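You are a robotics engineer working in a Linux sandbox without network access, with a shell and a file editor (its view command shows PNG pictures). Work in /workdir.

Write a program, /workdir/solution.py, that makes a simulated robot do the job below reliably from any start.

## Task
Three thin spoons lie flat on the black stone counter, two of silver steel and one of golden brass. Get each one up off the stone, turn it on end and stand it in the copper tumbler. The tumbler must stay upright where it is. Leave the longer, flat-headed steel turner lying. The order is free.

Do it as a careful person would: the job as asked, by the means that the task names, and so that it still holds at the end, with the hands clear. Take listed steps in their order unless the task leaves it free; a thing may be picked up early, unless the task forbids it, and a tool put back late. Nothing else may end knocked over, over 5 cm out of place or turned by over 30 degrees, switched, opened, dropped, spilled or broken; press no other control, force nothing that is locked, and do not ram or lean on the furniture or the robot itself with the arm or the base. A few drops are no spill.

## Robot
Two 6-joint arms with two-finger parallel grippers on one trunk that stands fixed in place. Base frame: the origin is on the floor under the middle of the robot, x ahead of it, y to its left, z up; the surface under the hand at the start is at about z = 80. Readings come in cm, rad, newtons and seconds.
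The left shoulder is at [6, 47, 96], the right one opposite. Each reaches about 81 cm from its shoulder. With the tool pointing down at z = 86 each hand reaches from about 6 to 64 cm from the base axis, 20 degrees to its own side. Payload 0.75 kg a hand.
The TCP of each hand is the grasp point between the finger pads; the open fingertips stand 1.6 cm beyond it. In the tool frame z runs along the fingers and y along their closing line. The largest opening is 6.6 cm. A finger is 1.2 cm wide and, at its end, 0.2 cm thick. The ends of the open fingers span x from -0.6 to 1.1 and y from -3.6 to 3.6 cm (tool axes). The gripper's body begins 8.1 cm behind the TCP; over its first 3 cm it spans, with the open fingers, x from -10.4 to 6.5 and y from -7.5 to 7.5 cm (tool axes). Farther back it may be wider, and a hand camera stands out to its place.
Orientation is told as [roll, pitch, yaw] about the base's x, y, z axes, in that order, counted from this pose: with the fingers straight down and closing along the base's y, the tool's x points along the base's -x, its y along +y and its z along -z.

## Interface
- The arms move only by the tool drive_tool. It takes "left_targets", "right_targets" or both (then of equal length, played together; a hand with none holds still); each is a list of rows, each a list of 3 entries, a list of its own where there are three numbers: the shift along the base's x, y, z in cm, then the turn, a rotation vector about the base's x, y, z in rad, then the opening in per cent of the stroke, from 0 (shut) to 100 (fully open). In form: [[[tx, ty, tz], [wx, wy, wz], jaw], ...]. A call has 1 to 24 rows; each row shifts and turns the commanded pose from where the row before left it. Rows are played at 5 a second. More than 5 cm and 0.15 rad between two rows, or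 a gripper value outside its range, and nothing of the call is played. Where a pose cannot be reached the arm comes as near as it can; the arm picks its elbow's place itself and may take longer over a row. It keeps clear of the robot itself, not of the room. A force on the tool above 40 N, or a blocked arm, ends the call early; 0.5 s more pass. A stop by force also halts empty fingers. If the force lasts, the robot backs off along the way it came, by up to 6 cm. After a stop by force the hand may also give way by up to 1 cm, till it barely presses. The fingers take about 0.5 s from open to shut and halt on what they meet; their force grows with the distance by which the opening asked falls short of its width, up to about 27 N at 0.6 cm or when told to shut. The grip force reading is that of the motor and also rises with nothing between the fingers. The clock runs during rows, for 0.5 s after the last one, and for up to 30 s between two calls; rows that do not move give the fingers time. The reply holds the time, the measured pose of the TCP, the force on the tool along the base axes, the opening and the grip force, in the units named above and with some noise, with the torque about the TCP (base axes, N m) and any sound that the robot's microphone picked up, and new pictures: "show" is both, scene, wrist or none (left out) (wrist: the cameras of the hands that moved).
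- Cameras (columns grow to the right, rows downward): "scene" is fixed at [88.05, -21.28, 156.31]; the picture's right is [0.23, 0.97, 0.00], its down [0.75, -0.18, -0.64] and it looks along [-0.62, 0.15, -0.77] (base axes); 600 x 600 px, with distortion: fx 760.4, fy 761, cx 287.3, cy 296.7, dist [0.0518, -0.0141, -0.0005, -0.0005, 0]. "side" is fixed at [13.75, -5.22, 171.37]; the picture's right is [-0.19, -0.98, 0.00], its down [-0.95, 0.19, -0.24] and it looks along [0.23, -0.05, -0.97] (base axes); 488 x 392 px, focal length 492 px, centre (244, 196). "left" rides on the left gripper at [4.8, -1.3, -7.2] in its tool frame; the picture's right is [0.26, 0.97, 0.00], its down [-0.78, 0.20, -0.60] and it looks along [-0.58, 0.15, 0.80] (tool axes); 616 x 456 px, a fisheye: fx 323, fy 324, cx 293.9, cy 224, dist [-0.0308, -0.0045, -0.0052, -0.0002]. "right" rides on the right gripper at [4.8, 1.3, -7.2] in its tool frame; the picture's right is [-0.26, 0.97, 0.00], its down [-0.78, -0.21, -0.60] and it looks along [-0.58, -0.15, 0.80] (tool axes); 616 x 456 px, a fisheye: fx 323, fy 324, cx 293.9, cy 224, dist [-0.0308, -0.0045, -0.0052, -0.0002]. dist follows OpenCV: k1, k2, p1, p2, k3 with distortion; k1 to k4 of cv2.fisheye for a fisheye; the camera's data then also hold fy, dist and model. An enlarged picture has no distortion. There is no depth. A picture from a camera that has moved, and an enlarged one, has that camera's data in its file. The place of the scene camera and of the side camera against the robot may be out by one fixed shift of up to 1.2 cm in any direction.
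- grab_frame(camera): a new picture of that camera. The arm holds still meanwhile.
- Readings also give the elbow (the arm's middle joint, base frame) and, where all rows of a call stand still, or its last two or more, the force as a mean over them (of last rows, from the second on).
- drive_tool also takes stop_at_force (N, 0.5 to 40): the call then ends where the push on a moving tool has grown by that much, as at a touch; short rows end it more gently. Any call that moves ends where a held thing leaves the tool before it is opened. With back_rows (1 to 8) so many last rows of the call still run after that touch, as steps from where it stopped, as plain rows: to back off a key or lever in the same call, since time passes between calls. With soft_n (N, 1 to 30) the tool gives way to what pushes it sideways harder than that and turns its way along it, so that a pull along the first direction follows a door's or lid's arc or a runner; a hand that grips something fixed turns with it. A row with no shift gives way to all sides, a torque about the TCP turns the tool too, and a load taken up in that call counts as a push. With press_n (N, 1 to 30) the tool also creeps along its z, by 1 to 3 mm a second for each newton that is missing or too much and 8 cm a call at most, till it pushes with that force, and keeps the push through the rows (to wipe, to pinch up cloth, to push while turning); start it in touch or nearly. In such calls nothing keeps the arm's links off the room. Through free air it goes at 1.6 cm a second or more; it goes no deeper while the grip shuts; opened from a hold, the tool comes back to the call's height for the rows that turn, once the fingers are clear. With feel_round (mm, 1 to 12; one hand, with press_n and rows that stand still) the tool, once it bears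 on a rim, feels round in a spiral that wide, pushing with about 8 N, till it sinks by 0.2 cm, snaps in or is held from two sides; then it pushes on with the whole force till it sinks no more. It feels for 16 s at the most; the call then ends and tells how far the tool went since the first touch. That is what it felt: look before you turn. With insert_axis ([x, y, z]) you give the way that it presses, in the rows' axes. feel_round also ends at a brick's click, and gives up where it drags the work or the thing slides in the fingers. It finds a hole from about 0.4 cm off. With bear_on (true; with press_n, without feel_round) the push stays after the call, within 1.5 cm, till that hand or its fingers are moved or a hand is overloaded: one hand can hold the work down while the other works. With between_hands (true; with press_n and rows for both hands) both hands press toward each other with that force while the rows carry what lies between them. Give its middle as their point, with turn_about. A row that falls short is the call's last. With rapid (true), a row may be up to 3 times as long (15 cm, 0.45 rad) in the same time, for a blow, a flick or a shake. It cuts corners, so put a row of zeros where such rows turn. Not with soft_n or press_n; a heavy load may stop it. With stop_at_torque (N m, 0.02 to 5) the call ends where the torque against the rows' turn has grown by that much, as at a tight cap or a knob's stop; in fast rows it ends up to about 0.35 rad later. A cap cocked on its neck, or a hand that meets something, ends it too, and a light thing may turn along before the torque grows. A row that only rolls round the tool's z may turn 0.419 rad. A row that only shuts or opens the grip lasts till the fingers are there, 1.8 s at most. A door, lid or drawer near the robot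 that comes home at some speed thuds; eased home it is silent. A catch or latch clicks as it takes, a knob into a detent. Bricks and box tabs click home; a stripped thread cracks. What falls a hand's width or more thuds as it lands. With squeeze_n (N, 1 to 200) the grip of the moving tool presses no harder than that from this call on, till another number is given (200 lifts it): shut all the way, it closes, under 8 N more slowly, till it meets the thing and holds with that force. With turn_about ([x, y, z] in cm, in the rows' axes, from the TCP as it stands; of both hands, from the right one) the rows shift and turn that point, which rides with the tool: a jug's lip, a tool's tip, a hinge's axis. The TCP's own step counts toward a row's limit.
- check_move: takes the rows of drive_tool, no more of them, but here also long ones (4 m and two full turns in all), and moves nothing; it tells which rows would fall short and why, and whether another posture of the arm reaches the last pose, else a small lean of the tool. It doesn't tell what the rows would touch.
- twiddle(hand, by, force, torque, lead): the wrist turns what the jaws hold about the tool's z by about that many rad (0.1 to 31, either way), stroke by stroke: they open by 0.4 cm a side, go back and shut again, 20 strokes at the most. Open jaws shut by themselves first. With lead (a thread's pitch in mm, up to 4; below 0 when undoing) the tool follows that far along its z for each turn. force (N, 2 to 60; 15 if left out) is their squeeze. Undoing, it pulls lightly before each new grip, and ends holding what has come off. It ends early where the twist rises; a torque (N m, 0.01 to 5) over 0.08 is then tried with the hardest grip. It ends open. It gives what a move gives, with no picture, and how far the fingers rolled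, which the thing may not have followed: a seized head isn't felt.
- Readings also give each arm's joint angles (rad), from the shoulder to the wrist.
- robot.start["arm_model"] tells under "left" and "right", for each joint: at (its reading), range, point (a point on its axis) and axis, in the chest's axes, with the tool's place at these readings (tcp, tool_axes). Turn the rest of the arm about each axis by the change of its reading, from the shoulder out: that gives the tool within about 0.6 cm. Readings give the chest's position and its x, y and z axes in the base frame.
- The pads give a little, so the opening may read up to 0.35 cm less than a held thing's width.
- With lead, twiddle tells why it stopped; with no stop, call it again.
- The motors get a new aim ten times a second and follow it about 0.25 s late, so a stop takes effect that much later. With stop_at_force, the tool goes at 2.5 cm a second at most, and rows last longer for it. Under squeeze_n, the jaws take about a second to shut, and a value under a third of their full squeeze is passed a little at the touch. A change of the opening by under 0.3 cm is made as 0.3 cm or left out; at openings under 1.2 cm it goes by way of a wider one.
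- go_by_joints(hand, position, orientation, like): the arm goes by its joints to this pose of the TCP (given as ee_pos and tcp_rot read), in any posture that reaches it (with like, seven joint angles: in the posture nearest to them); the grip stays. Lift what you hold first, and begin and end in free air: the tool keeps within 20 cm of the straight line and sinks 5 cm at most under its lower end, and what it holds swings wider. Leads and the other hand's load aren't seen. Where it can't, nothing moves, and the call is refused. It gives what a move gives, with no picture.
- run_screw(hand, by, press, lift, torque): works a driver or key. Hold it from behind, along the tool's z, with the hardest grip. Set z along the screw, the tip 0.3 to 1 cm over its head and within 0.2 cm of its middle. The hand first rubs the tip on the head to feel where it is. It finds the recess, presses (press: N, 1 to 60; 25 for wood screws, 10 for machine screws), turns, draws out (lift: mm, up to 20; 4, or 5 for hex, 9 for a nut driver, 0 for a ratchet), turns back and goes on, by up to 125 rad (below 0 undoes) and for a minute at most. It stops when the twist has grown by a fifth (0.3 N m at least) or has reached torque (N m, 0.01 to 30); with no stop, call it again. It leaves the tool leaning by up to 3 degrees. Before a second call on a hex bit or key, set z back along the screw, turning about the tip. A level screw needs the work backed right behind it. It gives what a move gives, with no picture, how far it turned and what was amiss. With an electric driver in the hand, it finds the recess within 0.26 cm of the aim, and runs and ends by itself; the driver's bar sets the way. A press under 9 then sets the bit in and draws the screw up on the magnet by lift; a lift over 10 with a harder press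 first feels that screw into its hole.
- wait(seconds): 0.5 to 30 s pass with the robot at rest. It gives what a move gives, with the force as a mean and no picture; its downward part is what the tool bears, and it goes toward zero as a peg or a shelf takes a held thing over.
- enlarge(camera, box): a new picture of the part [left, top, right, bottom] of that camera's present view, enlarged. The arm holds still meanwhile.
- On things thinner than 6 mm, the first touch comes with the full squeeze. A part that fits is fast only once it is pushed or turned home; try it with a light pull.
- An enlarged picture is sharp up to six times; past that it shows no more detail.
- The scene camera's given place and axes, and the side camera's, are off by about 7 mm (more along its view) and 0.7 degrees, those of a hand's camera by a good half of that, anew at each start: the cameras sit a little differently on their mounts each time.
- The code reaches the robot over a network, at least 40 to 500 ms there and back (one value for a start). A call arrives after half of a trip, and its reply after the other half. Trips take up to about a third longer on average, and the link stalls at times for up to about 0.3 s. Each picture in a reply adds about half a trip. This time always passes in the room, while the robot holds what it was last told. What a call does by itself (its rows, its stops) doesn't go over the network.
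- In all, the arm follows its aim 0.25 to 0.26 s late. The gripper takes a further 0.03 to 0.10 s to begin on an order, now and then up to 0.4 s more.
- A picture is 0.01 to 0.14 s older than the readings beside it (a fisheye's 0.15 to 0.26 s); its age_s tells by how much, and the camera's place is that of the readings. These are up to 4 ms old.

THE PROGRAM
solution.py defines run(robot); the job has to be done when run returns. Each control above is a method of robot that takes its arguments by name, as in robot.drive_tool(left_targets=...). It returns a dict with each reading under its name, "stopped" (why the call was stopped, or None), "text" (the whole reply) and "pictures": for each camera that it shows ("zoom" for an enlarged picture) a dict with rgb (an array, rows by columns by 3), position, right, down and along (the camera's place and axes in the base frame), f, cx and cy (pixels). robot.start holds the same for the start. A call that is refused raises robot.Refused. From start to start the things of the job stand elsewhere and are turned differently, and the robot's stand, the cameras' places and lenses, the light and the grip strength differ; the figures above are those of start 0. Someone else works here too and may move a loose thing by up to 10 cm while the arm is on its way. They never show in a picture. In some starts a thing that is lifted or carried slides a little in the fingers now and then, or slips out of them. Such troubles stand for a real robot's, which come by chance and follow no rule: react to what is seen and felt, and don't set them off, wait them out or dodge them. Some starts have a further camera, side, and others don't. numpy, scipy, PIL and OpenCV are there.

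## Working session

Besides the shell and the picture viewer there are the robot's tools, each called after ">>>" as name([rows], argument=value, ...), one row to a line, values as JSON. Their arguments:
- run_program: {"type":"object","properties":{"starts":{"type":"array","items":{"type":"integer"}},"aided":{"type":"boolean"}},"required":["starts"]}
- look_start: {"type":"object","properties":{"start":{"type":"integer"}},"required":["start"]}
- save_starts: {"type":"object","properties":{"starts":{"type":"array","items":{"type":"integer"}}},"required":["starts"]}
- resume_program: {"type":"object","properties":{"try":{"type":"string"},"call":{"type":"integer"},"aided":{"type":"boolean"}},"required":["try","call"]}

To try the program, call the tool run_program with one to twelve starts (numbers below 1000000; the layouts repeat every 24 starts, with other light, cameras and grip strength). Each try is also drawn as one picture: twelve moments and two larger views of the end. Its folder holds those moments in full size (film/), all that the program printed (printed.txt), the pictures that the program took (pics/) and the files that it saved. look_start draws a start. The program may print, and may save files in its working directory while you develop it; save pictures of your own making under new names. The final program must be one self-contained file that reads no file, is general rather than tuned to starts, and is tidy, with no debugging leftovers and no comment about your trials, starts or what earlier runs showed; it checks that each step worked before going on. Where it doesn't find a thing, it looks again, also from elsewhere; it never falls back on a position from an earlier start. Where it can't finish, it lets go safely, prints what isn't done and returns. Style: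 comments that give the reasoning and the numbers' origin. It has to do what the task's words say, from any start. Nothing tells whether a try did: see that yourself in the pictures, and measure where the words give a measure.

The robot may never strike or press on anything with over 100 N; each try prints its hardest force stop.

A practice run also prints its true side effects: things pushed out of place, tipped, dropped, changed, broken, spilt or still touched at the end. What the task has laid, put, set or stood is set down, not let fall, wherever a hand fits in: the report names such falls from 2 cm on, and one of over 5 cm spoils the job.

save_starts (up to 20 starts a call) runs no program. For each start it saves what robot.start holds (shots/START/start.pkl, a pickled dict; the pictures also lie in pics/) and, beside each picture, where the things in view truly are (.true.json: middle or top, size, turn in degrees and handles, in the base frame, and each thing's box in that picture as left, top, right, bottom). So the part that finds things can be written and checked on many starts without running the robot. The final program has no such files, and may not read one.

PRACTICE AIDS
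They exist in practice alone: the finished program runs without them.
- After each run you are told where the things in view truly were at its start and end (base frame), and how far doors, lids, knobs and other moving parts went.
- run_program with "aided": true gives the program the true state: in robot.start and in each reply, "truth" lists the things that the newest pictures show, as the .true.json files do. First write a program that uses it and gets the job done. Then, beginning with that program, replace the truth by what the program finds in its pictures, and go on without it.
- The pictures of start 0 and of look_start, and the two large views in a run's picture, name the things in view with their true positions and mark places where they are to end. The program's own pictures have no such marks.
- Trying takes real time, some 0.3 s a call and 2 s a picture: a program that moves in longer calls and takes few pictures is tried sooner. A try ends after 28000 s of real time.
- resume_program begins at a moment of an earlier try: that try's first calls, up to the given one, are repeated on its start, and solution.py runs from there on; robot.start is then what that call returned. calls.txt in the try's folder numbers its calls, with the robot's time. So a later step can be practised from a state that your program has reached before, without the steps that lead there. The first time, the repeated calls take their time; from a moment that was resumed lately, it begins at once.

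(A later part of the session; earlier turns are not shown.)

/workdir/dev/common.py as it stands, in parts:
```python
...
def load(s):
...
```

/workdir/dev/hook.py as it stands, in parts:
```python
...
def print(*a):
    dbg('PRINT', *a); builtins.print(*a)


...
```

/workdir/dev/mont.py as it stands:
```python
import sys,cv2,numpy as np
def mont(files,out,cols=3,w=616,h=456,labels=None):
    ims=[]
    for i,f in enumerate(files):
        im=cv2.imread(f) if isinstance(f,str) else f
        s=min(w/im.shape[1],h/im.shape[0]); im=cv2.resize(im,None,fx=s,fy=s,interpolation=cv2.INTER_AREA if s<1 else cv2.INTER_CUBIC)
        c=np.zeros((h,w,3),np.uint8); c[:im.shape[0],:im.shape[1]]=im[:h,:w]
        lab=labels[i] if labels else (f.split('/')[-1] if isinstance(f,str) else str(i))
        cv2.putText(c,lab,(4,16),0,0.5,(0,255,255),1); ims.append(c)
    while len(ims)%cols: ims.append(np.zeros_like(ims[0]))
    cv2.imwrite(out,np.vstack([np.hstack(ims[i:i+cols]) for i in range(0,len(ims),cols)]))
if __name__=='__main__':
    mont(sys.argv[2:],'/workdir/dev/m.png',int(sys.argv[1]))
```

```bash
cd /workdir && cat src/p4_job.py; cat dev/build.py; cat dev/hook.py
```

```text
GRIP_AT = 2.6
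PINCH_Z = STONE_Z + 0.15
PICK_JAW = 3.4
LEANS = np.radians([20, 30, 10])
HOVER = 2.0
PLACES = [(0.0, 0.7, 0.13), (-0.5, -0.3, 0.19), (-0.9, -1.2, 0.24)]

Grasp = namedtuple("Grasp", "arm along swing lean")


def grasp_poses(spoon, grasp, caution=1.0):
    heading = spoon.yaw + grasp.swing
    axes = attitude(heading, grasp.lean)
    point = np.append(spoon.at(grasp.along)[:2], PINCH_Z)
    behind = np.max((point - spoon.at(np.array([0, spoon.length]))) @ level(heading))
    back = caution * max(behind - 1.2 + 6.5 * grasp.lean, 0)
    return [(point - back * level(heading) + 7 * UP, axes), (point + 4 * UP, axes), (point, axes)]


def strain(postures):
    return 2 * max(0, 0.7 - postures[:, 4].min()) + max(0, 0.9 - postures[:, 2].min())


def in_hand(grasp, length):
    axes = attitude(0, grasp.lean).T
    return Spoon(axes @ [-grasp.along, 0, HANDLE_THICK / 2], axes, length)


def hang(held, tip, approach, tilt=0.0):
    pitch = np.arctan2(held.axes[2, 0], -held.axes[0, 0])
    axes = attitude(approach + np.pi, pitch - np.pi / 2 + tilt)
    return tip - axes @ held.at(held.length), axes


def gap_between(one, other):
    return norm(one[:, None, :2] - other[None, :, :2]).min()


def along(spoon):
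    return spoon.at(np.linspace(0, spoon.length, 16))


def unbent(spoon, nip):
    tilt = rot_z(spoon.yaw) @ spoon.axes.T
    return spoon.moved(0, tilt, nip)


class Job:
    def __init__(self, robot):
        self.robot = robot
        self.room = Room()
        self.arms = [Arm(robot, name, self.room) for name in ("left", "right")]
        self.stood = 0
        self.lying = []
        self.views = []
        self.failures = []
        self.rim_is_rough = True
        self.rest = None

    # ---- looking

    def note(self, view, pivot=None):
        self.views.append(view)
        middle = np.array([48.0, 0.0])
        for match, spoon, seen in find_spoons(view, middle, 56, np.radians(np.arange(0, 360, 4)), pivot):
            spoon = spoon if pivot is None else unbent(spoon, pivot)
            on_counter = 22 < spoon.middle[0] < 80 and abs(spoon.middle[1]) < 55
            if match > 0.56 and seen[SIDES].mean() > 0.75 and on_counter:
                twin = [s for s in self.lying if norm(s.middle - spoon.middle) < 6 and abs(wrap(s.yaw - spoon.yaw)) < 0.4]
                if not twin:
                    self.lying.append(spoon)
        return [r[2] for r in find_rim(view, middle, 42, height_doubt=0.01) if r[0] > 0.4 and r[1] > 0.45][:1]

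    def update_rim(self, rims):
        if rims and (self.room.rim is None or min(norm((r - self.room.rim)[:2]) for r in rims) > 4):
            self.room.rim = np.mean([r for r in rims if norm(r - rims[0]) < 6], axis=0)
            self.rim_is_rough = True

    def survey(self):
        for arm in self.arms:
            arm.park()
        self.lying, self.views, rims = [], [], []
        for camera in ("scene", "side"):
            if camera in self.robot.start["pictures"]:
                rims += self.note(View(self.robot.grab_frame(camera=camera)["pictures"][camera]))
        self.update_rim(rims)
        dbg("survey", self.room.rim, [(s.middle[:2].round(0).tolist(), round(np.degrees(s.yaw)), s.length) for s in self.lying], tag="survey")  # DBG
        if self.room.rim is None or not (self.candidates() or self.stood >= 3):
            self.search()

    def search(self):
        for arm in self.arms:
            side = np.sign(arm.shoulder[1])
            for x, y, lean in ((30, 34, 0.1), (40, 32, 0.3), (40, 10, 0.3), (30, 10, 0.1)):
                arm.travel(np.array([x, side * y, STONE_Z + 28]), attitude(0, lean))
                rims = self.note(arm.look(), arm.nip)
                if self.room.rim is None:
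                    self.update_rim(rims)
            arm.park()
            if self.room.rim is not None and len(self.candidates()) + self.stood >= 3:
                return

    def failed_at(self, spoon):
        return [grasp for place, grasp in self.failures if norm(place - spoon.middle) < 4]

    def candidates(self):
        return [s for s in self.lying if len(self.failed_at(s)) < 5]

    def is_bare(self, spoon):
        for view in self.views:
            plane = plane_grid(spoon.middle, 13, STONE_Z)
            top = cv2.medianBlur(np.log(sample(view.red, view.project(plane)) + 10), 5)
            bright = plane[top > np.median(top) + 0.8]
            mine = [along(s) for s in self.lying]
            bright = bright[norm(bright[:, None, :2] - np.vstack(mine)[:, :2]).min(axis=1) > 4]
            bright = bright[norm(view.project(bright) - view.project(self.room.rim)) > 5.5 * view.focal[0] / norm(
                view.eye - self.room.rim)]
            if len(bright) and gap_between(bright, along(spoon)) < 4:
                return False
        return True

    # ---- planning

    def grasp_cost(self, spoon, grasp, spare):
        poses = grasp_poses(spoon, grasp)
        postures = grasp.arm.reaches(poses[1:], spare, PICK_JAW)
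        if postures is None:
            return None
        for caution in (1.0, 0.6, 0.3):
            if grasp.arm.reaches(grasp_poses(spoon, grasp, caution)[:2], spare / 2, OPEN) is not None:
                return strain(postures) + 1 - caution + self.failed_at(spoon).count(grasp), caution
        return None

    def approaches(self, arm, lean, spare):
        found = []
        for approach in np.radians(np.arange(-150, 151, 10)):
            poses = [hang(in_hand(Grasp(arm, GRIP_AT, 0, lean), length), self.room.rim + height * UP, approach, tilt)
                     for length, height, tilt in ((BRASS, HOVER + 8, 0), (STEEL, HOVER, 0), (STEEL, -9, 0.24))]
            postures = arm.reaches(poses, spare)
            if postures is not None:
                wanted = 0 if self.room.lean_to is None else self.room.lean_to
                found.append((abs(wrap(approach - wanted)) + strain(postures), approach))
        return min(found, default=None)

    def plan_standing(self, spoon, spare):
        plans = []
        for (arm, rank), way in self.ways.items():
            grasp = Grasp(arm, GRIP_AT, 0, LEANS[rank])
            cost = way and self.grasp_cost(spoon, grasp, spare)
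            if cost:
                plans.append((cost[0] + way[0] + 0.25 * rank, grasp, way[1]))
        return min(plans, key=lambda plan: plan[0], default=None)

    def plan_shifting(self, spoon, spare):
        grasps = []
        for arm, place, flip, skew, lean in product(self.arms, (GRIP_AT, 5, 7.5, spoon.length - 5.5), (0, np.pi),
                                                    (0, -0.3, 0.3, -0.6, 0.6), np.radians([15, 0, 30, -15, 40])):
            grasp = Grasp(arm, place, flip + skew, lean)
            cost = self.grasp_cost(spoon, grasp, spare)
            if cost:
                grasps.append((cost[0] + abs(lean - 0.25) + 2 * abs(skew), grasp, flip))
        grasps.sort(key=lambda g: g[0])
        others = [along(s) for s in self.lying if norm(s.middle - spoon.middle) > 4]
        targets = [Spoon(np.array([x, y, STONE_Z + HANDLE_THICK]) - spoon.length / 2 * level(yaw), rot_z(yaw), spoon.length)
                   for x, y, yaw in product(range(38, 56, 4), range(-32, 33, 4), np.radians(np.arange(-180, 180, 20)))]
        best = None
        for effort, target in sorted(((norm(t.middle - spoon.middle) / 20 + abs(wrap(t.yaw - spoon.yaw)) / 4, t)
                                      for t in targets), key=lambda pair: pair[0]):
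            if not grasps or best and effort + grasps[0][0] > best[0]:
                break
            line = along(target)
            if (line[:, 0].min() < 35 or np.abs(line[:, 1]).max() > 37 or gap_between(line, self.room.rim[None]) < 10
                    or any(gap_between(line, other) < 6 for other in others)):
                continue
            then = self.plan_standing(target, 3.5)
            if then is None:
                continue
            for cost, grasp, flip in grasps:
                total = effort + cost + then[0] / 2
                if best and total > best[0]:
                    break
                poses = grasp_poses(target, grasp._replace(swing=flip))[1:]
                if grasp.arm.reaches(poses, 1.5, PICK_JAW) is not None:
                    if self.is_bare(target):
                        best = (total, grasp, target)
                    break
        return best

    def plan(self, spoon, spare):
        self.ways = {(arm, rank): self.approaches(arm, lean, 2.5 if self.rim_is_rough else 1.8)
                     for arm in self.arms for rank, lean in enumerate(LEANS)}
        standing = self.plan_standing(spoon, spare)
        if standing and standing[0] < 2.0:
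            return standing
        shifting = self.plan_shifting(spoon, spare)
        return shifting or standing

    # ---- the steps

    def sight_rim(self, arm, half):
        rims = [r for r in find_rim(arm.look(), self.room.rim, half, height_doubt=2.0) if r[0] > 0.4 and r[1] > 0.5]
        if not rims:
            self.room.rim = None
            raise Trouble("the tumbler is not where it was seen")
        return rims[0][2]

    def measure_tumbler(self, arm, held, approach):
        starts = [hang(held, self.room.rim + (HOVER + extra) * UP, approach) for extra in (12, 10, 8)]
        arm.travel(*next((pose for pose in starts if arm.solve(*pose) is not None), starts[-1]))
        for _ in range(3):
            aim = np.append(self.room.rim[:2], RIM_Z)
            arm.move(*hang(held, aim + (HOVER + 8) * UP, approach), within=2)
            high, high_nip = self.sight_rim(arm, 14), arm.nip
            self.room.rim = np.append(high[:2], RIM_Z)
            if norm((high - aim)[:2]) < 3:
                break
        arm.move(high_nip - 8 * UP, arm.axes, within=1.5)
        low = self.sight_rim(arm, 4)
        sunk = arm.nip - high_nip
        turn = np.cross(sunk + high - low, sunk) / norm(sunk) ** 2
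        plumb = rot(turn * min(1, 0.12 / (norm(turn) + 1e-9)))
        self.room.rim = arm.nip + plumb @ (low - arm.nip)
        self.rim_is_rough = False
        dbg("rim", self.room.rim, "high", high, "low", low, "plumb", np.degrees(rot_vector(plumb)), tag="rim", arm=arm)  # DBG
        return plumb

    def sight_spoon(self, spoon, grasp):
        arm = grasp.arm
        caution = self.grasp_cost(spoon, grasp, 0.3)[1]
        arm.travel(*grasp_poses(spoon, grasp, caution)[0])
        found = find_spoons(arm.look(), spoon.at(spoon.length - BOWL_A), 22,
                            spoon.yaw + np.radians(np.arange(-24, 25, 4)), arm.nip)
        dbg("sight", [(round(m, 2), round(seen[SIDES].mean(), 2), (s.middle - spoon.middle).round(1).tolist(), s.length) for m, s, seen in found[:2]], tag="sight", arm=arm)  # DBG
        found = [(norm(s.middle - spoon.middle) / 20 - match, s) for match, s, seen in found
                 if match > 0.35 and seen[SIDES].mean() > 0.6 and norm(s.middle - spoon.middle) < 11]
        if not found:
            raise Trouble("no spoon where one was seen")
        return min(found, key=lambda f: f[0])[1]

    def track(self, arm, spoon):
        spoon, seen = fit_spoon(arm.look(), spoon, arm.nip, [0.6, 0.6, 0.4, 0.01, 0.02, 0.05])
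        if seen[SIDES].mean() < 0.45 or seen[END].mean() + seen[BOWL].mean() < 0.4:
            raise Trouble("the spoon is no longer under the hand")
        return spoon

    def pick(self, spoon, grasp):
        arm = grasp.arm
        arm.jaw = PICK_JAW + 2 * abs(np.sin(grasp.swing))
        point, axes = grasp_poses(unbent(spoon, arm.nip), grasp)[2]
        arm.move(point + 4 * UP, axes, within=2)
        for height in (2.2, 1.8, 1.6, 1.6):
            arm.move(point + height * UP, axes, 1.0, tries=1)
            spoon = self.track(arm, spoon)
            flat = unbent(spoon, arm.nip)
            point, axes = grasp_poses(flat, grasp)[2]
            point[2] = np.clip(flat.end[2] - HANDLE_THICK / 2, PINCH_Z - 0.5, PINCH_Z + 0.8)
            off = flat.axes.T @ (arm.nip - point)
            dbg(" near", off, tag="near", arm=arm, spoon=spoon)  # DBG
            if abs(off[0]) < 0.5 and abs(off[1]) < 0.4 and off[2] < 2.8 and norm(rot_vector(axes @ arm.axes.T)) < 0.05:
                break
        arm.press(arm.jaw, 6, 10)
        spoon = self.track(arm, spoon)
        off = spoon.axes.T @ (arm.nip - spoon.at(grasp.along))
        dbg(" down", off, "z", arm.nip[2].round(2), tag="down", arm=arm, spoon=spoon)  # DBG
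        if abs(off[0]) > 1.3 or abs(off[1]) > 1.0 or off[2] > 0.9:
            raise Trouble("the fingertips came down beside the mark")
        arm.press(2.0 + 1.5 * abs(np.sin(grasp.swing)), 8, 5)
        arm.press(0, 8, 6)
        dbg(" shut w", arm.width, "z", arm.nip[2].round(2))  # DBG
        if arm.width < 0.3:
            raise Trouble("the fingers shut on nothing")
        self.rest = (arm.nip, arm.axes)
        held = spoon.moved(-arm.nip, np.eye(3), 0).moved(0, arm.axes.T, np.zeros(3))
        normal = held.axes[:, 2]
        skew = np.arcsin(held.axes[1, 0]) * np.sign(np.cross(normal, held.axes[:, 0])[1])
        held = held.moved(0, rot(-skew * normal), held.at(-held.end @ held.axes[:, 0]))
        arm.held = held.moved([0, -held.end[1], 0], np.eye(3), 0)
        if grasp.swing == 0:
            self.refit(arm, [0.3, 0.4, 0.1, 0.01, 0.01, 0.02])
        arm.rise(3)
        if grasp.swing == 0:
            self.refit(arm, [0.3, 0.1, 0.1, 0.01, 0.08, 0.02])

    def refit(self, arm, sigma):
        before = arm.held.moved(arm.nip, arm.axes, np.zeros(3))
        spoon, seen = fit_spoon(arm.look(), before, arm.nip, sigma, (0.6, 0.4, 0.25, 0.15, 0.15))
        held = spoon.moved(-arm.nip, np.eye(3), 0).moved(0, arm.axes.T, np.zeros(3))
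        if seen[END].mean() >= 0.5 and abs(held.axes[1, 0]) < 0.07:
            arm.held = held
        dbg(" refit", held.end, held.axes[:, 0].round(3).tolist(), [round(seen[k].mean(), 2) for k in (END, SIDES, BOWL)], "w", arm.width, tag="refit", arm=arm, spoon=spoon)  # DBG
        return seen

    def set_down(self, arm, nip, axes):
        arm.travel(nip + 3.5 * UP, axes)
        arm.move(nip + 1.0 * UP, axes, 0.8, tries=1)
        for _ in range(3):
            before = arm.nip[2]
            arm.move(nip - 0.2 * UP, axes, 0.4, tries=1)
            if arm.nip[2] < nip[2] + 0.3 or before - arm.nip[2] < 0.1 and arm.nip[2] < nip[2] + 1.0:
                break
        arm.held = None
        arm.grip(2.5)
        arm.rise(5)

    def shift(self, grasp, target):
        flip = np.pi * round(grasp.swing / np.pi)
        nip, axes = grasp_poses(target, grasp._replace(swing=flip))[2]
        nip[2] = self.rest[0][2]
        self.set_down(grasp.arm, nip, axes)

    def stand(self, arm, approach, plumb):
        ahead = level(approach)
        entry, foot, tilt = PLACES[min(self.stood, 2)]
        nominal = hang(arm.held, self.room.rim, approach)[1]
        held = arm.held.moved(0, nominal.T @ plumb @ nominal, np.zeros(3))

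        def pose(offset, height, tilt=0.0):
            return hang(held, self.room.rim + offset * ahead + height * UP, approach, tilt)

        def tip():
            return arm.nip + arm.axes @ held.at(held.length) - self.room.rim

        arm.travel(*pose(entry - 1, HOVER + 3))
        for _ in range(4):
            arm.move(*pose(entry, HOVER), 1.0, tries=1)
            expected = arm.nip + plumb.T @ (self.room.rim - arm.nip)
            view = arm.look()
            change, seen = fit_edges(view, view.ruddy, 20, lambda c: rim_outline(expected + c), [0.5, 0.5, 0.02],
                                     (0.9, 0.6, 0.4, 0.25, 0.15))
            dbg(" over", round(seen.mean(), 2), change, "tip", tip(), "w", arm.width, tag="over", arm=arm, rim=expected + change)  # DBG
            if seen.mean() < 0.12:
                raise Trouble("the tumbler is not under the spoon")
            if seen.mean() > 0.2:
                self.room.rim = self.room.rim + change
            if norm((tip() - entry * ahead)[:2]) < 0.4:
                break
        depth = FLOOR_Z - RIM_Z
        for share, height in ((0, 0.5), (0, -2), (0.6, -5.5), (1, depth + 1.5), (1, depth + 0.4)):
            arm.move(*pose(entry + share * (foot - entry), height, share * tilt), 0.6, tries=1)
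            dbg("  in", tip(), tag="in", arm=arm, quiet=True)  # DBG
        if tip()[2] > depth + 1.2:
            arm.move(*pose(foot, depth + 0.4, tilt), 0.4, tries=1)
        dbg(" bottom", tip(), tag="bottom", arm=arm, look=True)  # DBG
        if tip()[2] > depth + 3.5:
            raise Trouble("the spoon does not go down into the tumbler")
        arm.held = None
        arm.grip(2.2)
        self.stood += 1
        if self.room.lean_to is None:
            self.room.lean_to = approach
        arm.move(arm.nip - 3 * ahead + 7 * UP, arm.axes, within=3)
        arm.jaw = OPEN
        arm.move(*pose(0, HOVER + 2), 2.5, within=3)
        self.sight_rim(arm, 4)

    def work_on(self, spoon):
        spare = 1.5
        for _ in range(3):
            plan = self.plan(spoon, spare) or self.plan(spoon, 0.4)
            if plan is None:
                self.failures += [(spoon.middle, None)] * 2
                raise Trouble("a spoon lies out of reach")
            _, grasp, aim = plan
            arm, standing = grasp.arm, not isinstance(aim, Spoon)
            dbg("PLAN", arm.name, grasp.along, round(grasp.swing, 2), round(np.degrees(grasp.lean)), round(np.degrees(aim)) if standing else (aim.middle[:2], round(np.degrees(aim.yaw))))  # DBG
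            for other in self.arms:
                if other is not arm:
                    other.park()
            if standing:
                plumb = self.measure_tumbler(arm, in_hand(grasp, spoon.length), aim)
            if self.grasp_cost(spoon, grasp, 0.3) is None:
                continue
            self.failures.append((spoon.middle, grasp))
            seen = self.sight_spoon(spoon, grasp)
            spoon, spare = unbent(seen, arm.nip), 0.8
            if arm.reaches(grasp_poses(spoon, grasp)[1:], 0.4, PICK_JAW) is None:
                continue
            self.pick(seen, grasp)
            if standing:
                self.stand(arm, aim, plumb)
            else:
                self.shift(grasp, aim)
            self.failures.pop()
            return

    def make_safe(self):
        for arm in self.arms:
            if arm.held is not None:
                if self.room.rim is not None and norm((arm.nip - self.room.rim)[:2]) < 6 and arm.nip[2] > RIM_Z:
                    arm.rise(max(RIM_Z + arm.held.length + 2 - arm.nip[2], 1))
                self.set_down(arm, *self.rest)
            elif arm.nip[2] < STONE_Z + 4:
                arm.grip(PICK_JAW)
                arm.rise(5)

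    def run(self):
        for _ in range(20):
            try:
                self.make_safe()
                self.survey()
                if self.room.rim is None or not self.candidates():
                    break
                self.work_on(min(self.candidates(), key=lambda s: (len(self.failed_at(s)) // 2,
                                                                   gap_between(along(s), self.room.rim[None]))))
            except (Trouble, self.robot.Refused) as trouble:
                print("Trying again:", trouble)
        if self.stood < 3 or self.lying:
            print("Not done: %d of the 3 spoons stand in the tumbler." % min(self.stood, 3 - len(self.lying)))


def run(robot):
    Job(robot).run()
import sys,glob
raw=''.join(open(f).read() for f in sorted(glob.glob('/workdir/src/p*.py')))
s=''.join(l for l in raw.splitlines(True) if not l.rstrip().endswith('# DBG'))
if __name__=='__main__':
    open('/workdir/solution.py','w').write(raw+open('/workdir/dev/hook.py').read() if 'dev' in sys.argv else s)


# ---- development wrapper (logging only)
import pickle, traceback, re, builtins
_LINES = []


def print(*a):
    dbg('PRINT', *a); builtins.print(*a)


_R = None


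def _pack(o):
    o = dict(o)
    if o.get("pictures"):
        o["pictures"] = {c: dict(p, rgb=cv2.imencode(".png", np.asarray(p["rgb"]))[1]) for c, p in o["pictures"].items()}
    return o


class Rec:
    def __init__(s, robot):
        s.r = robot; s.start = robot.start; s.Refused = robot.Refused; s.log = [("start", {}, _pack(robot.start))]; s.last = robot.start

    def __getattr__(s, n):
        f = getattr(s.r, n)
        def g(**k):
            o = f(**k); s.log.append((n, k, _pack(o))); s.last = o
            return o
        return g


def dbg(*a, tag=None, arm=None, quiet=False, look=False, **k):
    extra = ""
    if look and "truth" in _R.start:
        arm.look()
    if tag:
        k = {n: (dict(end=v.end, axes=v.axes, length=v.length) if isinstance(v, Spoon) else v) for n, v in k.items()}
        if arm is not None:
            k.update(arm=arm.name, nip=arm.nip, axes=arm.axes, held=None if arm.held is None else dict(end=arm.held.end, axes=arm.held.axes, length=arm.held.length))
        _R.log.append(("tag", dict(name=tag, **k), None))
    T = _R.last.get("truth") or []
    if tag in ("over", "bottom", "after"):
        cup = [t for t in T if t["name"] == "copper tumbler"]
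        for t in T:
            if cup and "spoon" in t["name"] and t["centre"][2] > 82:
                extra += " T(%s y%d t%d f%.1f)" % ((np.array(t["centre"]) - cup[0]["centre"])[:2].round(1), t["yaw"], t["tilt"], t["foot_top_z"][0])
    if not quiet:
        line = " ".join(map(str, ["%d|" % (sum(n != "tag" for n, _, _ in _R.log) - 1), *a, extra]))
        _LINES.append(re.sub(r"np.float64\(([^)]*)\)", r"\1", line))


_run = run


def run(robot):
    global _R
    np.set_printoptions(precision=1, suppress=True, linewidth=250)
    _R = Rec(robot)
    try:
        _run(_R)
    finally:
        pickle.dump(_R.log, open("log.pkl", "wb")); open("dbg.txt", "w").write("\n".join(_LINES) + "\n")
```

```bash
cd /workdir && cat runs/008_start14/dbg.txt | cut -c1-220; cat dev/show.py dev/lg.py dev/pm.py dev/tr.py dev/t_plan.py
```

```text
4| survey [29.7  1.8 89.8] [([60.0, 10.0], 127, 15.55), ([41.0, 15.0], -27, 15.55), ([31.0, -34.0], -148, 17.55)] 
4| PLAN left 2.6 0 20 0 
10| rim [27.6  2.1 88.6] high [28.8  1.7 88.8] low [28.4  1.8 88.6] plumb [ 1.   2.7 -0. ] 
13| sight [(1.0, 1.0, [0.0, 0.1, 0.3], 15.55), (0.55, 0.94, [2.9, -1.3, -0.9], 17.55)] 
16|  near [-0.1 -0.1  2.3] 
18|  down [ 0.5 -0.3  0.2] z 80.38 
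20|  shut w 0.75 z 80.41 
21|  refit [ 3.   0.  -0.8] [-0.94, 0.027, 0.341] [1.0, 1.0, 0.55] w 0.75 
24|  refit [ 2.9  0.1 -0.9] [-0.928, 0.015, 0.372] [1.0, 0.91, 0.32] w 0.75 
28|  over 0.48 [-0.1 -0.1 -0. ] tip [0.  0.2 2. ] w 0.75  T([-0.1  0.2] y30 t92 f92.2)
34|  bottom [ 0.6  0.2 -9. ]  T([1.7 0.1] y170 t85 f81.3)
42| survey [27.5  2.1 88.6] [([60.0, 10.0], 127, 15.55), ([31.0, -34.0], -147, 17.55)] 
42| PLAN left 7.5 3.14 30 (array([54., 20.]), 60) 
45| sight [(1.0, 1.0, [0.6, 0.5, 0.1], 15.55), (0.07, 0.31, [-4.5, 7.7, -0.3], 15.55)] 
48|  near [-0.1 -0.5  2.6] 
50|  near [-0.   0.   1.8] 
52|  down [-0.2 -0.   0.6] z 80.53 
54|  shut w 0.65 z 80.51 
66| survey [27.5  2.1 88.6] [([55.0, 20.0], 60, 15.55), ([31.0, -34.0], -148, 17.55)] 
66| PLAN left 2.6 0 20 0 
72| rim [27.4  1.9 88.5] high [28.7  1.5 88.8] low [28.3  1.6 88.6] plumb [0.8 3.1 0.1] 
76| sight [(1.0, 1.0, [-0.0, 0.7, -0.1], 15.55), (0.18, 0.84, [8.5, 21.0, 3.0], 15.55)] 
80|  near [-0.1 -0.5  3.6] 
82|  near [ 0.  -0.1  2.4] 
84|  down [ 0.1 -0.4  0.3] z 80.15 
86|  shut w 0.77 z 80.1 
87|  refit [ 2.6  0.1 -0.8] [-0.933, 0.027, 0.358] [1.0, 1.0, 0.55] w 0.77 
90|  refit [ 2.6  0.  -0.7] [-0.934, 0.026, 0.357] [1.0, 1.0, 0.55] w 0.77 
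95|  over 0.47 [ 0.1  0.1 -0. ] tip [-0.7  0.   1.8] w 0.75  T([ 2.4 -0.1] y164 t79 f80.4) T([-0.7  0.1] y12 t97 f92.0)
101|  bottom [-0.3  0.  -9.1]  T([ 2.4 -0.2] y156 t82 f80.3) T([1.6 0.2] y167 t85 f81.1)
109| survey [27.5  1.9 88.5] [([31.0, -34.0], -148, 17.55)] 
109| PLAN right 2.6 3.14 0 (array([ 38., -28.]), -100) 
111| sight [(0.77, 1.0, [-1.1, 1.8, -0.1], 17.55), (0.07, 0.16, [-1.2, -21.3, -0.1], 17.55)] 
114| PRINT Trying again: the spoon is no longer under the hand 
119| survey [27.5  1.9 88.5] [([31.0, -34.0], -147, 17.55)] 
119| PLAN right 5 3.14 0 (array([ 38., -28.]), -100) 
121| sight [(0.68, 1.0, [-2.0, 1.2, 0.7], 15.55), (0.09, 0.5, [-19.7, -2.4, -1.0], 15.55)] 
124|  near [ 0.3 -0.3  1.6] 
126|  down [ 0.2 -0.4 -0.7] z 80.29 
128|  shut w 0.66 z 80.13 
138| survey [27.5  1.9 88.5] [([39.0, -27.0], -100, 17.55)] 
138| PLAN right 2.6 0 20 0 
144| rim [29.6  3.1 89.2] high [29.3  2.5 89.2] low [29.4  2.7 89.1] plumb [ 1.4 -0.7  0. ] 
148| sight [(1.0, 1.0, [-0.6, 1.8, -0.2], 17.55), (0.23, 0.47, [-23.3, -21.9, 1.4], 17.55)] 
151|  near [0.3 0.  2.2] 
153|  down [-0.   0.3  0.6] z 80.7 
155|  shut w 0.82 z 80.13 
156|  refit [ 2.3  0.1 -0.8] [-0.937, -0.021, 0.35] [1.0, 1.0, 0.59] w 0.82 
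159|  refit [ 2.3  0.1 -0.9] [-0.91, -0.01, 0.414] [1.0, 1.0, 0.55] w 0.82 
164|  over 0.45 [-0.   0.1  0. ] tip [-1.2 -0.3  2.1] w 0.82  T([ 2.4 -0.2] y156 t82 f80.3) T([ 0.  -0.8] y19 t95 f92.0) T([ 1.9 -1.1] y127 t82 f80.1)
166|  over 0.45 [0.  0.1 0. ] tip [-0.9 -0.3  2.3] w 0.82  T([ 2.4 -0.2] y156 t82 f80.3) T([ 0.2 -0.7] y22 t95 f92.3) T([ 1.9 -1.1] y127 t82 f80.1)
173|  bottom [-0.6  0.1 -8.8]  T([ 2.4 -0.1] y159 t80 f80.3) T([ 2.4 -0.5] y-178 t76 f83.1) T([ 1.8 -1. ] y131 t78 f80.0)
182| survey [29.6  3.3 89.2] [] 
import sys; sys.path.insert(0,'/workdir/dev')
from lg import *
np.set_printoptions(precision=2,suppress=True,linewidth=200)
def show(run,a,b,text=False):
    C=calls(L(run))
    for i in range(a,b+1):
        n,k,o=C[i]
        if n!='drive_tool': continue
        h='left' if 'left_targets' in k else 'right'; rows=k[h+'_targets']
        print(i,h[0],len(rows),'sum',np.sum([r[0] for r in rows],0),'jaw',round(rows[-1][2]),k.get('press_n'),'t',o['time'],'p',np.array(o[h+'_ee_pos']),'F',o[h+'_force'],'w',o[h+'_gripper_width'])
        if text and 'press_n' in k: print('    ',o['text'][:400].replace('\n',' | '))
if __name__=='__main__':
    show(sys.argv[1],int(sys.argv[2]),int(sys.argv[3]),len(sys.argv)>4)
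import pickle,numpy as np,cv2,sys,glob
sys.path.insert(0,'/workdir/dev')
from mont import mont
def L(r):
    log=pickle.load(open(glob.glob(f'/workdir/runs/{r}/log.pkl')[0],'rb'))
    return log
def pic(o,c=None):
    P=o['pictures']; p=dict(P[c] if c else next(iter(P.values())))
    if np.asarray(p['rgb']).ndim<3: p['rgb']=cv2.imdecode(p['rgb'],cv2.IMREAD_COLOR)
    return p
def calls(log): return [e for e in log if e[0]!='tag']
def tags(log):
    "(call number, tag dict, last reply with a picture)"
    out=[]; n=-1; last=None
    for name,k,o in log:
        if name=='tag': out.append((n,k,last))
        else:
            n+=1
            if o.get('pictures'): last=o
    return out
"montage of pictures: run:call ..."
import sys; sys.path.insert(0,'/workdir/dev')
from lg import *
ims=[];lab=[]; cache={}
for a in sys.argv[2:]:
    r,c=a.split(':'); r=r if '_' in r else r
    if r not in cache: cache={r:calls(L(r))}
    for c in c.split(','):
        c=max(i for i in range(int(c)+1) if cache[r][i][2].get("pictures")); p=pic(cache[r][c][2]); ims.append(np.ascontiguousarray(p['rgb'][...,::-1])); lab.append(f'{r}:{c}')
w=int(sys.argv[1]); k={2:616,3:500,4:400}[w]
mont(ims,'/workdir/dev/m.png',w,k,int(k*456/616),lab)
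import sys,re; sys.path.insert(0,'/workdir/dev')
from lg import *
def trace(run):
    "print how the true spoons moved, by call"
    C=calls(L(run)); prev={}
    out=[]
    known=[]
    for i,(n,k,o) in enumerate(C):
        for t in o.get('truth') or []:
            if not o.get('pictures') or 'spoon' not in t['name'] and t['name'] not in('copper tumbler','steel turner'): continue
            if 'spoon' in t['name'] and t['centre'][2]>80.6: continue
            key=(t['name'],tuple(t['centre']),t['yaw'])
            if not any(key[0]==q[0] and np.abs(np.subtract(key[1],q[1])).max()<0.35 and abs((key[2]-q[2]+180)%360-180)<4 for q in known):
                known.append(key); out.append('%d %s %s y%d t%d'%(i,t['name'].replace('steel spoon','S').replace('brass spoon','B'),t['centre'],t['yaw'],t['tilt']))
    return out
if __name__=='__main__':
    for r in sys.argv[1:]:
        print('==',r); print('; '.join(trace(r))); print('   ',[l.strip()[:60] for l in open(f'/workdir/runs/{r}/dbg.txt') if 'PRINT' in l])
import sys,time; sys.path.insert(0,'dev')
from common import load
from build import s as SRC
exec(SRC)
np.set_printoptions(precision=1,suppress=True,linewidth=200)
class Fake:
    def __init__(s,st): s.start=st
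def setq(arm,q):
    _,_,nip,R=arm.chain(q); o=dict(arm.reading); qq=np.zeros(7); qq[arm.real]=q
    o[arm.name+'_joint angles']=qq; o[arm.name+'_ee_pos']=nip-R@NIP; o[arm.name+'_tcp_rot']=Rotation.from_matrix(R@DOWN).as_euler('xyz'); arm.reading=o
def go(arm,nip,R):
    q=arm.solve(nip,R,.15); P=arm.route(q); setq(arm,q)
    c=np.array([p+r@(arm.held.middle if arm.held is not None else np.zeros(3)) for p,r in P]); return c
def sim(j,sp,depth=0):
    t0=time.time(); p=j.plan(sp,1.5) or j.plan(sp,.4)
    if p is None: return 'NOPLAN'
    c,g,aim=p; arm=g.arm; out='%s%d c%.1f'%(arm.name[0],round(np.degrees(g.lean)),c)
    try:
        arm.held=None; arm.jaw=OPEN; home=(arm.shoulder+[20,0,12],attitude(0,0)); setq(arm,arm.solve(*home))
        if not isinstance(aim,Spoon): go(arm,*hang(in_hand(g,sp.length),j.room.rim+10*UP,aim)); setq(arm,arm.solve(*hang(in_hand(g,sp.length),j.room.rim+2*UP,aim)))
        P=grasp_poses(sp,g,j.grasp_cost(sp,g,.3)[1]); go(arm,*P[0]); setq(arm,arm.solve(*P[1])); arm.jaw=0
        if isinstance(aim,Spoon):
            flip=np.pi*round(g.swing/np.pi); h=in_hand(g,sp.length); arm.held=h.moved(0,rot(flip*h.axes[:,2]),np.zeros(3))
            C=go(arm,*grasp_poses(aim,g._replace(swing=flip))[1]); arm.held=None; arm.jaw=OPEN; go(arm,*home)
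            j.lying=[s for s in j.lying if s is not sp]+[aim]
            return 'SHIFT(%s d%.0f sw%.1f to %s %d z%.0f %.0fs)>'%(out,g.along,g.swing,aim.middle[:2],np.degrees(aim.yaw),C[:,2].max(),time.time()-t0)+(sim(j,aim,1) if not depth else '??')
        arm.held=in_hand(g,sp.length); C=go(arm,*hang(arm.held,j.room.rim+5*UP-1.5*level(aim),aim)); arm.held=None; arm.jaw=OPEN; go(arm,*home)
        if j.room.lean_to is None: j.room.lean_to=aim
        j.lying=[s for s in j.lying if s is not sp]
        return out+' a%d z%.0f/%.0f x%.0f'%(round(np.degrees(aim)),np.median(C[:,2]),C[:,2].max(),C[:,0].min()-min(C[0,0],C[-1,0]))
    except Trouble as e: return out+' TROUBLE '+str(e)
if __name__=='__main__':
  for n in range(int(sys.argv[1]),int(sys.argv[2])):
    st,T=load(n); j=Job(Fake(st)); j.rim_is_rough=False
    j.room.rim=np.array([t for t in T if t['name']=='copper tumbler'][0]['centre'][:2]+[RIM_Z])
    j.lying=[Spoon(np.array(t['centre'])-level(np.radians(t['yaw']))*(t['size'][0]+.55)/2,rot_z(np.radians(t['yaw'])),t['size'][0]+.55) for t in T if 'spoon' in t['name']]
    print(n,' | '.join(sim(j,sp) for sp in sorted(j.lying,key=lambda s:gap_between(along(s),j.room.rim[None]))))
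```

```bash
cd /workdir && ls runs/008_start14 runs/008_start14/film; cat dev/t_tip.py dev/t_sag.py dev/t_slide.py
```

```text
runs/008_start14:
calls.txt
dbg.txt
film
film.png
log.pkl
pics
printed.txt
solution.py

runs/008_start14/film:
00_0s.png
01_19s.png
02_51s.png
03_69s.png
04_93s.png
05_116s.png
06_138s.png
07_178s.png
08_219s.png
09_248s.png
10_301s.png
11_342s.png
import sys,os; sys.path.insert(0,'/workdir/dev')
from lg import *
from build import s as SRC
exec(SRC)
np.set_printoptions(precision=1,suppress=True,linewidth=200,sign=' ')
def true_dir(t):
    yaw=np.radians(t['yaw']); L=t['size'][0]
    h=(t['foot_top_z'][1]-t['foot_top_z'][0])
    c=abs(np.cos(np.radians(t['tilt'])))
    return yaw,c
rows=[]
for r in sorted(glob.glob('runs/'+sys.argv[1]+'*')):
    r=os.path.basename(r); log=L(r); T=tags(log); C=calls(log)
    cup=np.array([t for t in C[0][2]['truth'] if t['name']=='copper tumbler'][0]['centre'])
    refits=[]; plumbs=[l for l in open(f'runs/{r}/dbg.txt') if '| rim' in l] if os.path.exists(f'runs/{r}/dbg.txt') else []
    for j,(n,k,o) in enumerate(T):
        if k['name']=='rim': refits=[]; pl=[l for l in plumbs if l.startswith(f'{n}|')]
        if k['name']=='refit': refits.append(k)
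        if k['name']=='over' and T[j+1][1]['name']!='over' and pl:
            t=[t for t in o['truth'] if 'spoon' in t['name'] and t['centre'][2]>93]
            if not t: continue
            t=t[0]; Ln=k['held']['length']
            ahead=k['axes'][:,2]*[1,1,0]; ahead/=norm(ahead)
            s=np.cos(np.radians(t['tilt']))*-1   # + : tip farther ahead
            tip=np.array(t['centre'])-cup+ahead*s*Ln/2
            pv=np.radians(np.array(pl[0].split('plumb [')[1].split(']')[0].split(),float)); P=rot(pv)
            out=[]
            for q in refits:
                h=q['held']; d=h['axes'][:,0]; e=k['nip']+k['axes']@(h['end']+Ln*d)-k['rim']
                out.append(((P@e)@ahead-tip@ahead, np.degrees(np.arcsin((P@k['axes']@d)@ahead))-np.degrees(np.arcsin(s))))
            side=np.cross(UP,ahead); ey=(P@e)@side-(np.array(t['centre'])-cup)@side
            b=np.mean(refits[-1].get('seen',0))
            rows.append([*out[0],*out[-1],ey]); print(r,n,k['arm'][0],'tilt',t['tilt'],'shut: tip,pitch',np.array(out[0]),'lift:',np.array(out[-1]),'side %.1f'%ey,'plumb %.1f'%np.degrees(pv@side))
R=np.array(rows); print('mean',R.mean(0),'sd',R.std(0))
import sys,os; sys.path.insert(0,'/workdir/dev')
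from lg import *
from build import s as SRC
exec(SRC)
np.set_printoptions(precision=1,suppress=True,linewidth=200,sign=' ')
def sag_of(view,spoon,nip):
    a=np.linspace(-1.7,1.7,40)
    sags=np.radians(np.arange(-4,14,0.5)); scores=[]
    green=np.ascontiguousarray(view.rgb[...,1])
    for sag in sags:
        s=spoon.nudged(np.array([0,0,0,0,sag,0]),nip)
        pts=s.end+np.c_[s.length-BOWL_A+BOWL_A*np.cos(a),BOWL_B*np.sin(a),0*a+.2]@s.axes.T
        tan=np.c_[-BOWL_A*np.sin(a),BOWL_B*np.cos(a),0*a]@s.axes.T
        px,n,_=edge_frames(view,pts,tan)
        i,o=sample(view.rgb,px-2*n),sample(view.rgb,px+2*n)
        step=np.clip((i[:,1]-o[:,1])/(i[:,1]+o[:,1]+10)/0.2,0,1)
        metal=(i[:,0]>i[:,1]+8)&(i[:,1]>0.6*i[:,0])
        scores.append((step*metal).mean())
    k=np.argmax(np.array(scores)-0.3*np.abs(sags))
    return sags[k],scores[k]
rows=[]
for r in sorted(sum((glob.glob('runs/'+a+'*') for a in sys.argv[1:]),[])):
    r=os.path.basename(r); log=L(r); T=tags(log); C=calls(log)
    cup=np.array([t for t in C[0][2]['truth'] if t['name']=='copper tumbler'][0]['centre'])
    plumbs=[l for l in open(f'runs/{r}/dbg.txt') if '| rim' in l]
    for j,(n,k,o) in enumerate(T):
        if k['name']=='rim': pl=[l for l in plumbs if l.startswith(f'{n}|')]
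        if k['name']=='over' and T[j+1][1]['name']!='over' and pl:
            t=[t for t in o['truth'] if 'spoon' in t['name'] and t['centre'][2]>93]
            if not t: continue
            t=t[0]; Ln=k['held']['length']
            ahead=k['axes'][:,2]*[1,1,0]; ahead/=norm(ahead)
            s=-np.cos(np.radians(t['tilt'])); tip=np.array(t['centre'])-cup+ahead*s*Ln/2
            P=rot(np.radians(np.array(pl[0].split('plumb [')[1].split(']')[0].split(),float)))
            h=Spoon(**k['held']).moved(k['nip'],k['axes'],np.zeros(3))
            sag,sc=sag_of(View(pic(o)),h,k['nip']); h2=h.nudged(np.array([0,0,0,0,sag,0]),k['nip'])
            e=[(P@(q.at(Ln)-k['rim']))@ahead-tip@ahead for q in (h,h2)]
            rows.append([*e,sc]); print('%s:%d sag %.1f sc %.2f err %.1f>%.1f'%(r[9:],n,np.degrees(sag),sc,*e),end=' | ' if len(rows)%3 else '\n')
R=np.array(rows); e=np.where(R[:,2]>0.18,R[:,1],R[:,0]); print('\n',R[:,0].mean().round(2),R[:,0].std().round(2),e.mean().round(2),e.std().round(2))
import sys,os; sys.path.insert(0,'/workdir/dev')
from lg import *
from build import s as SRC
exec(SRC)
def slide_of(view,spoon):
    places=np.arange(1.3,-3,-0.05)
    pts=spoon.at(places)[:,None]+np.outer(np.linspace(-.2,.2,5),spoon.axes[:,1])
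    prof=np.log(np.median(sample(view.rgb,view.project(pts)),axis=1)+20)
    step=np.abs(prof[3:]-prof[:-3]).max(axis=1)
    k=np.argmax(step>0.25)
    return places[k+3]-0.1,step[k:k+4].max()
ims=[];lab=[]
for r in sorted(sum((glob.glob('runs/'+a+'*') for a in sys.argv[1:]),[])):
    r=os.path.basename(r); log=L(r); T=tags(log); out=[]
    for j,(n,k,o) in enumerate(T):
        if k['name']=='over' and T[j+1][1]['name']!='over' or k['name']=='bottom':
            h=Spoon(**k['held']).moved(k['nip'],k['axes'],np.zeros(3)); v=View(pic(o))
            s,sc=slide_of(v,h); out.append('%s%d %.2f(%.1f)'%(k['name'][0],n,s,sc))
            if sc<0.3 or abs(s+.1)>.3:
                c=v.project(h.end).astype(int); im=np.ascontiguousarray(v.rgb[max(c[1]-90,0):c[1]+70,c[0]-70:c[0]+70,::-1]).astype(np.uint8)
                q=v.project(h.at(s)).astype(int); cv2.circle(im,(q[0]-c[0]+70,q[1]-max(c[1]-90,0)),2,(0,0,255),-1); ims.append(im); lab.append(f'{r[9:]}:{n}')
    print(r,' '.join(out))
mont(ims[:24],'dev/m.png',8,190,217,lab)
```

View /workdir/start0/pics/000_scene.png

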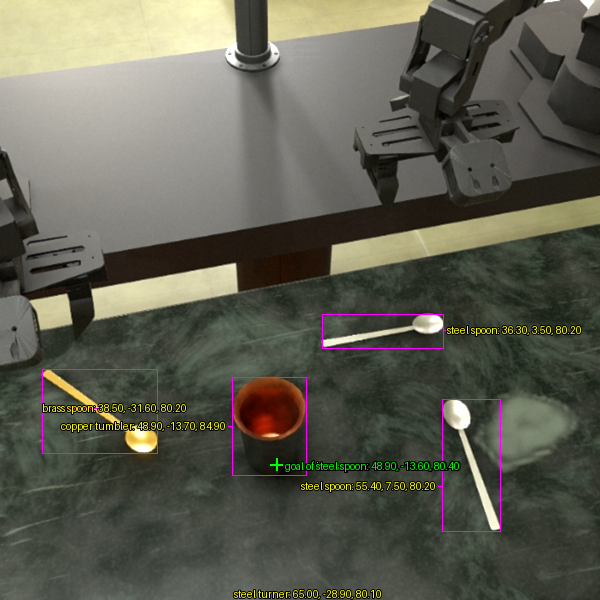

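```bash
cd /workdir && grep -H -E "STOP|PRINT" runs/00[78]_*/dbg.txt | cut -c6-170; grep -h PLAN runs/00[78]_*/dbg.txt | grep -c array; grep -h PLAN runs/00[78]_*/dbg.txt | wc -l; cat dev/common.py; python3 - <<'E'
import sys; sys.path.insert(0,'dev')
from common import load
st,T=load(0)
for t in T: print(t)
print(st['arm_model']['right'])
E
```

```text
008_start1/dbg.txt:83| PRINT Trying again: the fingers shut on nothing 
008_start1/dbg.txt:107| PRINT Trying again: the fingers shut on nothing 
008_start1/dbg.txt:172| PRINT Trying again: the fingers shut on nothing 
008_start1/dbg.txt:196| PRINT Trying again: the fingers shut on nothing 
008_start1/dbg.txt:218| PRINT Trying again: the fingertips came down beside the mark 
008_start1/dbg.txt:254| PRINT Trying again: the tumbler is not under the spoon 
008_start1/dbg.txt:283| PRINT Trying again: the fingers shut on nothing 
008_start1/dbg.txt:308| PRINT Trying again: the fingers shut on nothing 
008_start14/dbg.txt:114| PRINT Trying again: the spoon is no longer under the hand 
008_start16/dbg.txt:10| PRINT Trying again: the spoon is no longer under the hand 
008_start16/dbg.txt:60| STOP stopped in row 4 (left hand): the held thing left the tool; the commanded pose is now the  
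008_start16/dbg.txt:60| PRINT Trying again: the spoon slipped out of the fingers 
008_start16/dbg.txt:82| PRINT Trying again: the fingers shut on nothing 
008_start16/dbg.txt:94| PRINT Trying again: the spoon is no longer under the hand 
008_start16/dbg.txt:140| PRINT Trying again: the fingers shut on nothing 
008_start17/dbg.txt:84| STOP stopped in row 1 (right hand): the force on the tool passed its limit at 40 N (the reading 
008_start17/dbg.txt:115| PRINT Trying again: no spoon where one was seen 
008_start17/dbg.txt:143| STOP stopped in row 5 (left hand): the held thing left the tool; the commanded pose is now the  
008_start17/dbg.txt:143| PRINT Trying again: the spoon slipped out of the fingers 
008_start21/dbg.txt:20| STOP stopped in row 3 (right hand): the force on the tool passed its limit at 40 N (the reading 
008_start21/dbg.txt:23| STOP stopped in row 3 (right hand): the force on the tool passed its limit at 40 N (the reading 
008_start21/dbg.txt:26| STOP stopped in row 4 (right hand): the force on the tool passed its limit at 40 N (the reading 
008_start21/dbg.txt:30| PRINT Trying again: the fingertips came down beside the mark 
008_start22/dbg.txt:15| PRINT Trying again: the spoon is no longer under the hand 
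008_start22/dbg.txt:58| PRINT Trying again: the spoon is no longer under the hand 
008_start22/dbg.txt:165| STOP stopped in row 1 (left hand): the force on the tool passed its limit at 41 N (the readings 
008_start5/dbg.txt:24| PRINT Trying again: the fingers shut on nothing 
008_start8/dbg.txt:127| PRINT Trying again: the fingers shut on nothing 
008_start9/dbg.txt:49| PRINT Trying again: the spoon is no longer under the hand 
008_start9/dbg.txt:68| STOP stopped in row 5 (left hand): the held thing left the tool; the commanded pose is now the  
008_start9/dbg.txt:68| PRINT Trying again: the spoon slipped out of the fingers 
008_start9/dbg.txt:165| STOP stopped in row 9 (right hand): the held thing left the tool; the commanded pose is now the 
008_start9/dbg.txt:165| PRINT Trying again: the spoon slipped out of the fingers 
22
77
import pickle, json, glob, numpy as np, cv2, os
def load(s):
    st=pickle.load(open(f'/workdir/shots/{s}/start.pkl','rb'))
    things={}
    for f in glob.glob(f'/workdir/shots/{s}/pics/*.true.json'):
        for t in json.load(open(f))['things']:
            key=(t['name'],tuple(t.get('centre',t.get('top'))))
            things[key]=t
    return st,list(things.values())
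{'name': 'steel spoon', 'centre': [36.3, 3.5, 80.2], 'size': [15.0, 3.0, 0.5], 'yaw': 88.0, 'tilt': 0, 'foot_top_z': [80.0, 80.5], 'box': [165, 57, 342, 126]}
{'name': 'tumbler', 'top': [48.9, -13.6, 80.4], 'size': [3.6, 3.6], 'yaw': -74.0}
{'name': 'brass spoon', 'centre': [38.5, -31.6, 80.2], 'size': [17.0, 3.0, 0.5], 'yaw': 40.0, 'tilt': 0, 'foot_top_z': [80.0, 80.5], 'box': [-47, 13, 49, 162]}
{'name': 'steel spoon', 'centre': [55.4, 7.5, 80.2], 'size': [15.0, 3.0, 0.5], 'yaw': 175.0, 'tilt': 0, 'foot_top_z': [80.0, 80.5], 'box': [237, 205, 285, 302]}
{'name': 'copper tumbler', 'centre': [48.9, -13.7, 84.9], 'size': [6.6, 6.7, 9.8], 'yaw': -74.0, 'tilt': 0, 'foot_top_z': [80.0, 89.8], 'box': [42, 226, 79, 260]}
{'name': 'steel turner', 'centre': [65.0, -28.9, 80.1], 'size': [22.0, 6.5, 0.3], 'yaw': -90.0, 'tilt': 0, 'foot_top_z': [80.0, 80.3], 'box': [37, 255, 50, 264]}
{'name': 'sink side top drawer', 'centre': [46.6, 5.5, 61.4], 'handles': [[25.6, 5.5, 64.0]], 'moves': 'slides', 'axis': [-1.0, 0.0, 0.0], 'now': 0.0, 'shut_open': [0.0, 36.8]}
{'at': [0.34139, 0.14818, 0.0, 1.53327, 0.00105, 1.47184, 0.33824], 'range': [[-3.05433, 3.05433], [-1.81514, 1.22173], [0.0, 0.0], [0.03491, 3.10669], [-3.05433, 3.05433], [-1.8326, 2.19911], [-3.05433, 3.05433]], 'point': [[6.0, -47.0, -4.81], [6.0, -47.0, 0.0], [6.0, -47.0, 0.0], [15.72, -43.55, 28.79], [34.45, -36.89, 26.59], [43.82, -33.57, 25.48], [43.7, -33.6, 15.01]], 'axis': [[0.0, 0.0, 1.0], [-0.3347, 0.9423, 0.0], [0.0, 0.0, 0.0], [-0.3347, 0.9423, 0.0], [0.9366, 0.3327, -0.1104], [-0.3346, 0.9424, 0.0011], [-0.0113, -0.0029, -0.9999]], 'slides': [False, False, False, False, False, False, False], 'tcp': [43.6, -33.62, 5.51], 'tool_axes': [[-0.9999, -0.0022, 0.0105], [-0.0022, 1.0, -0.0028], [-0.0105, -0.0028, -0.9999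]]}
```

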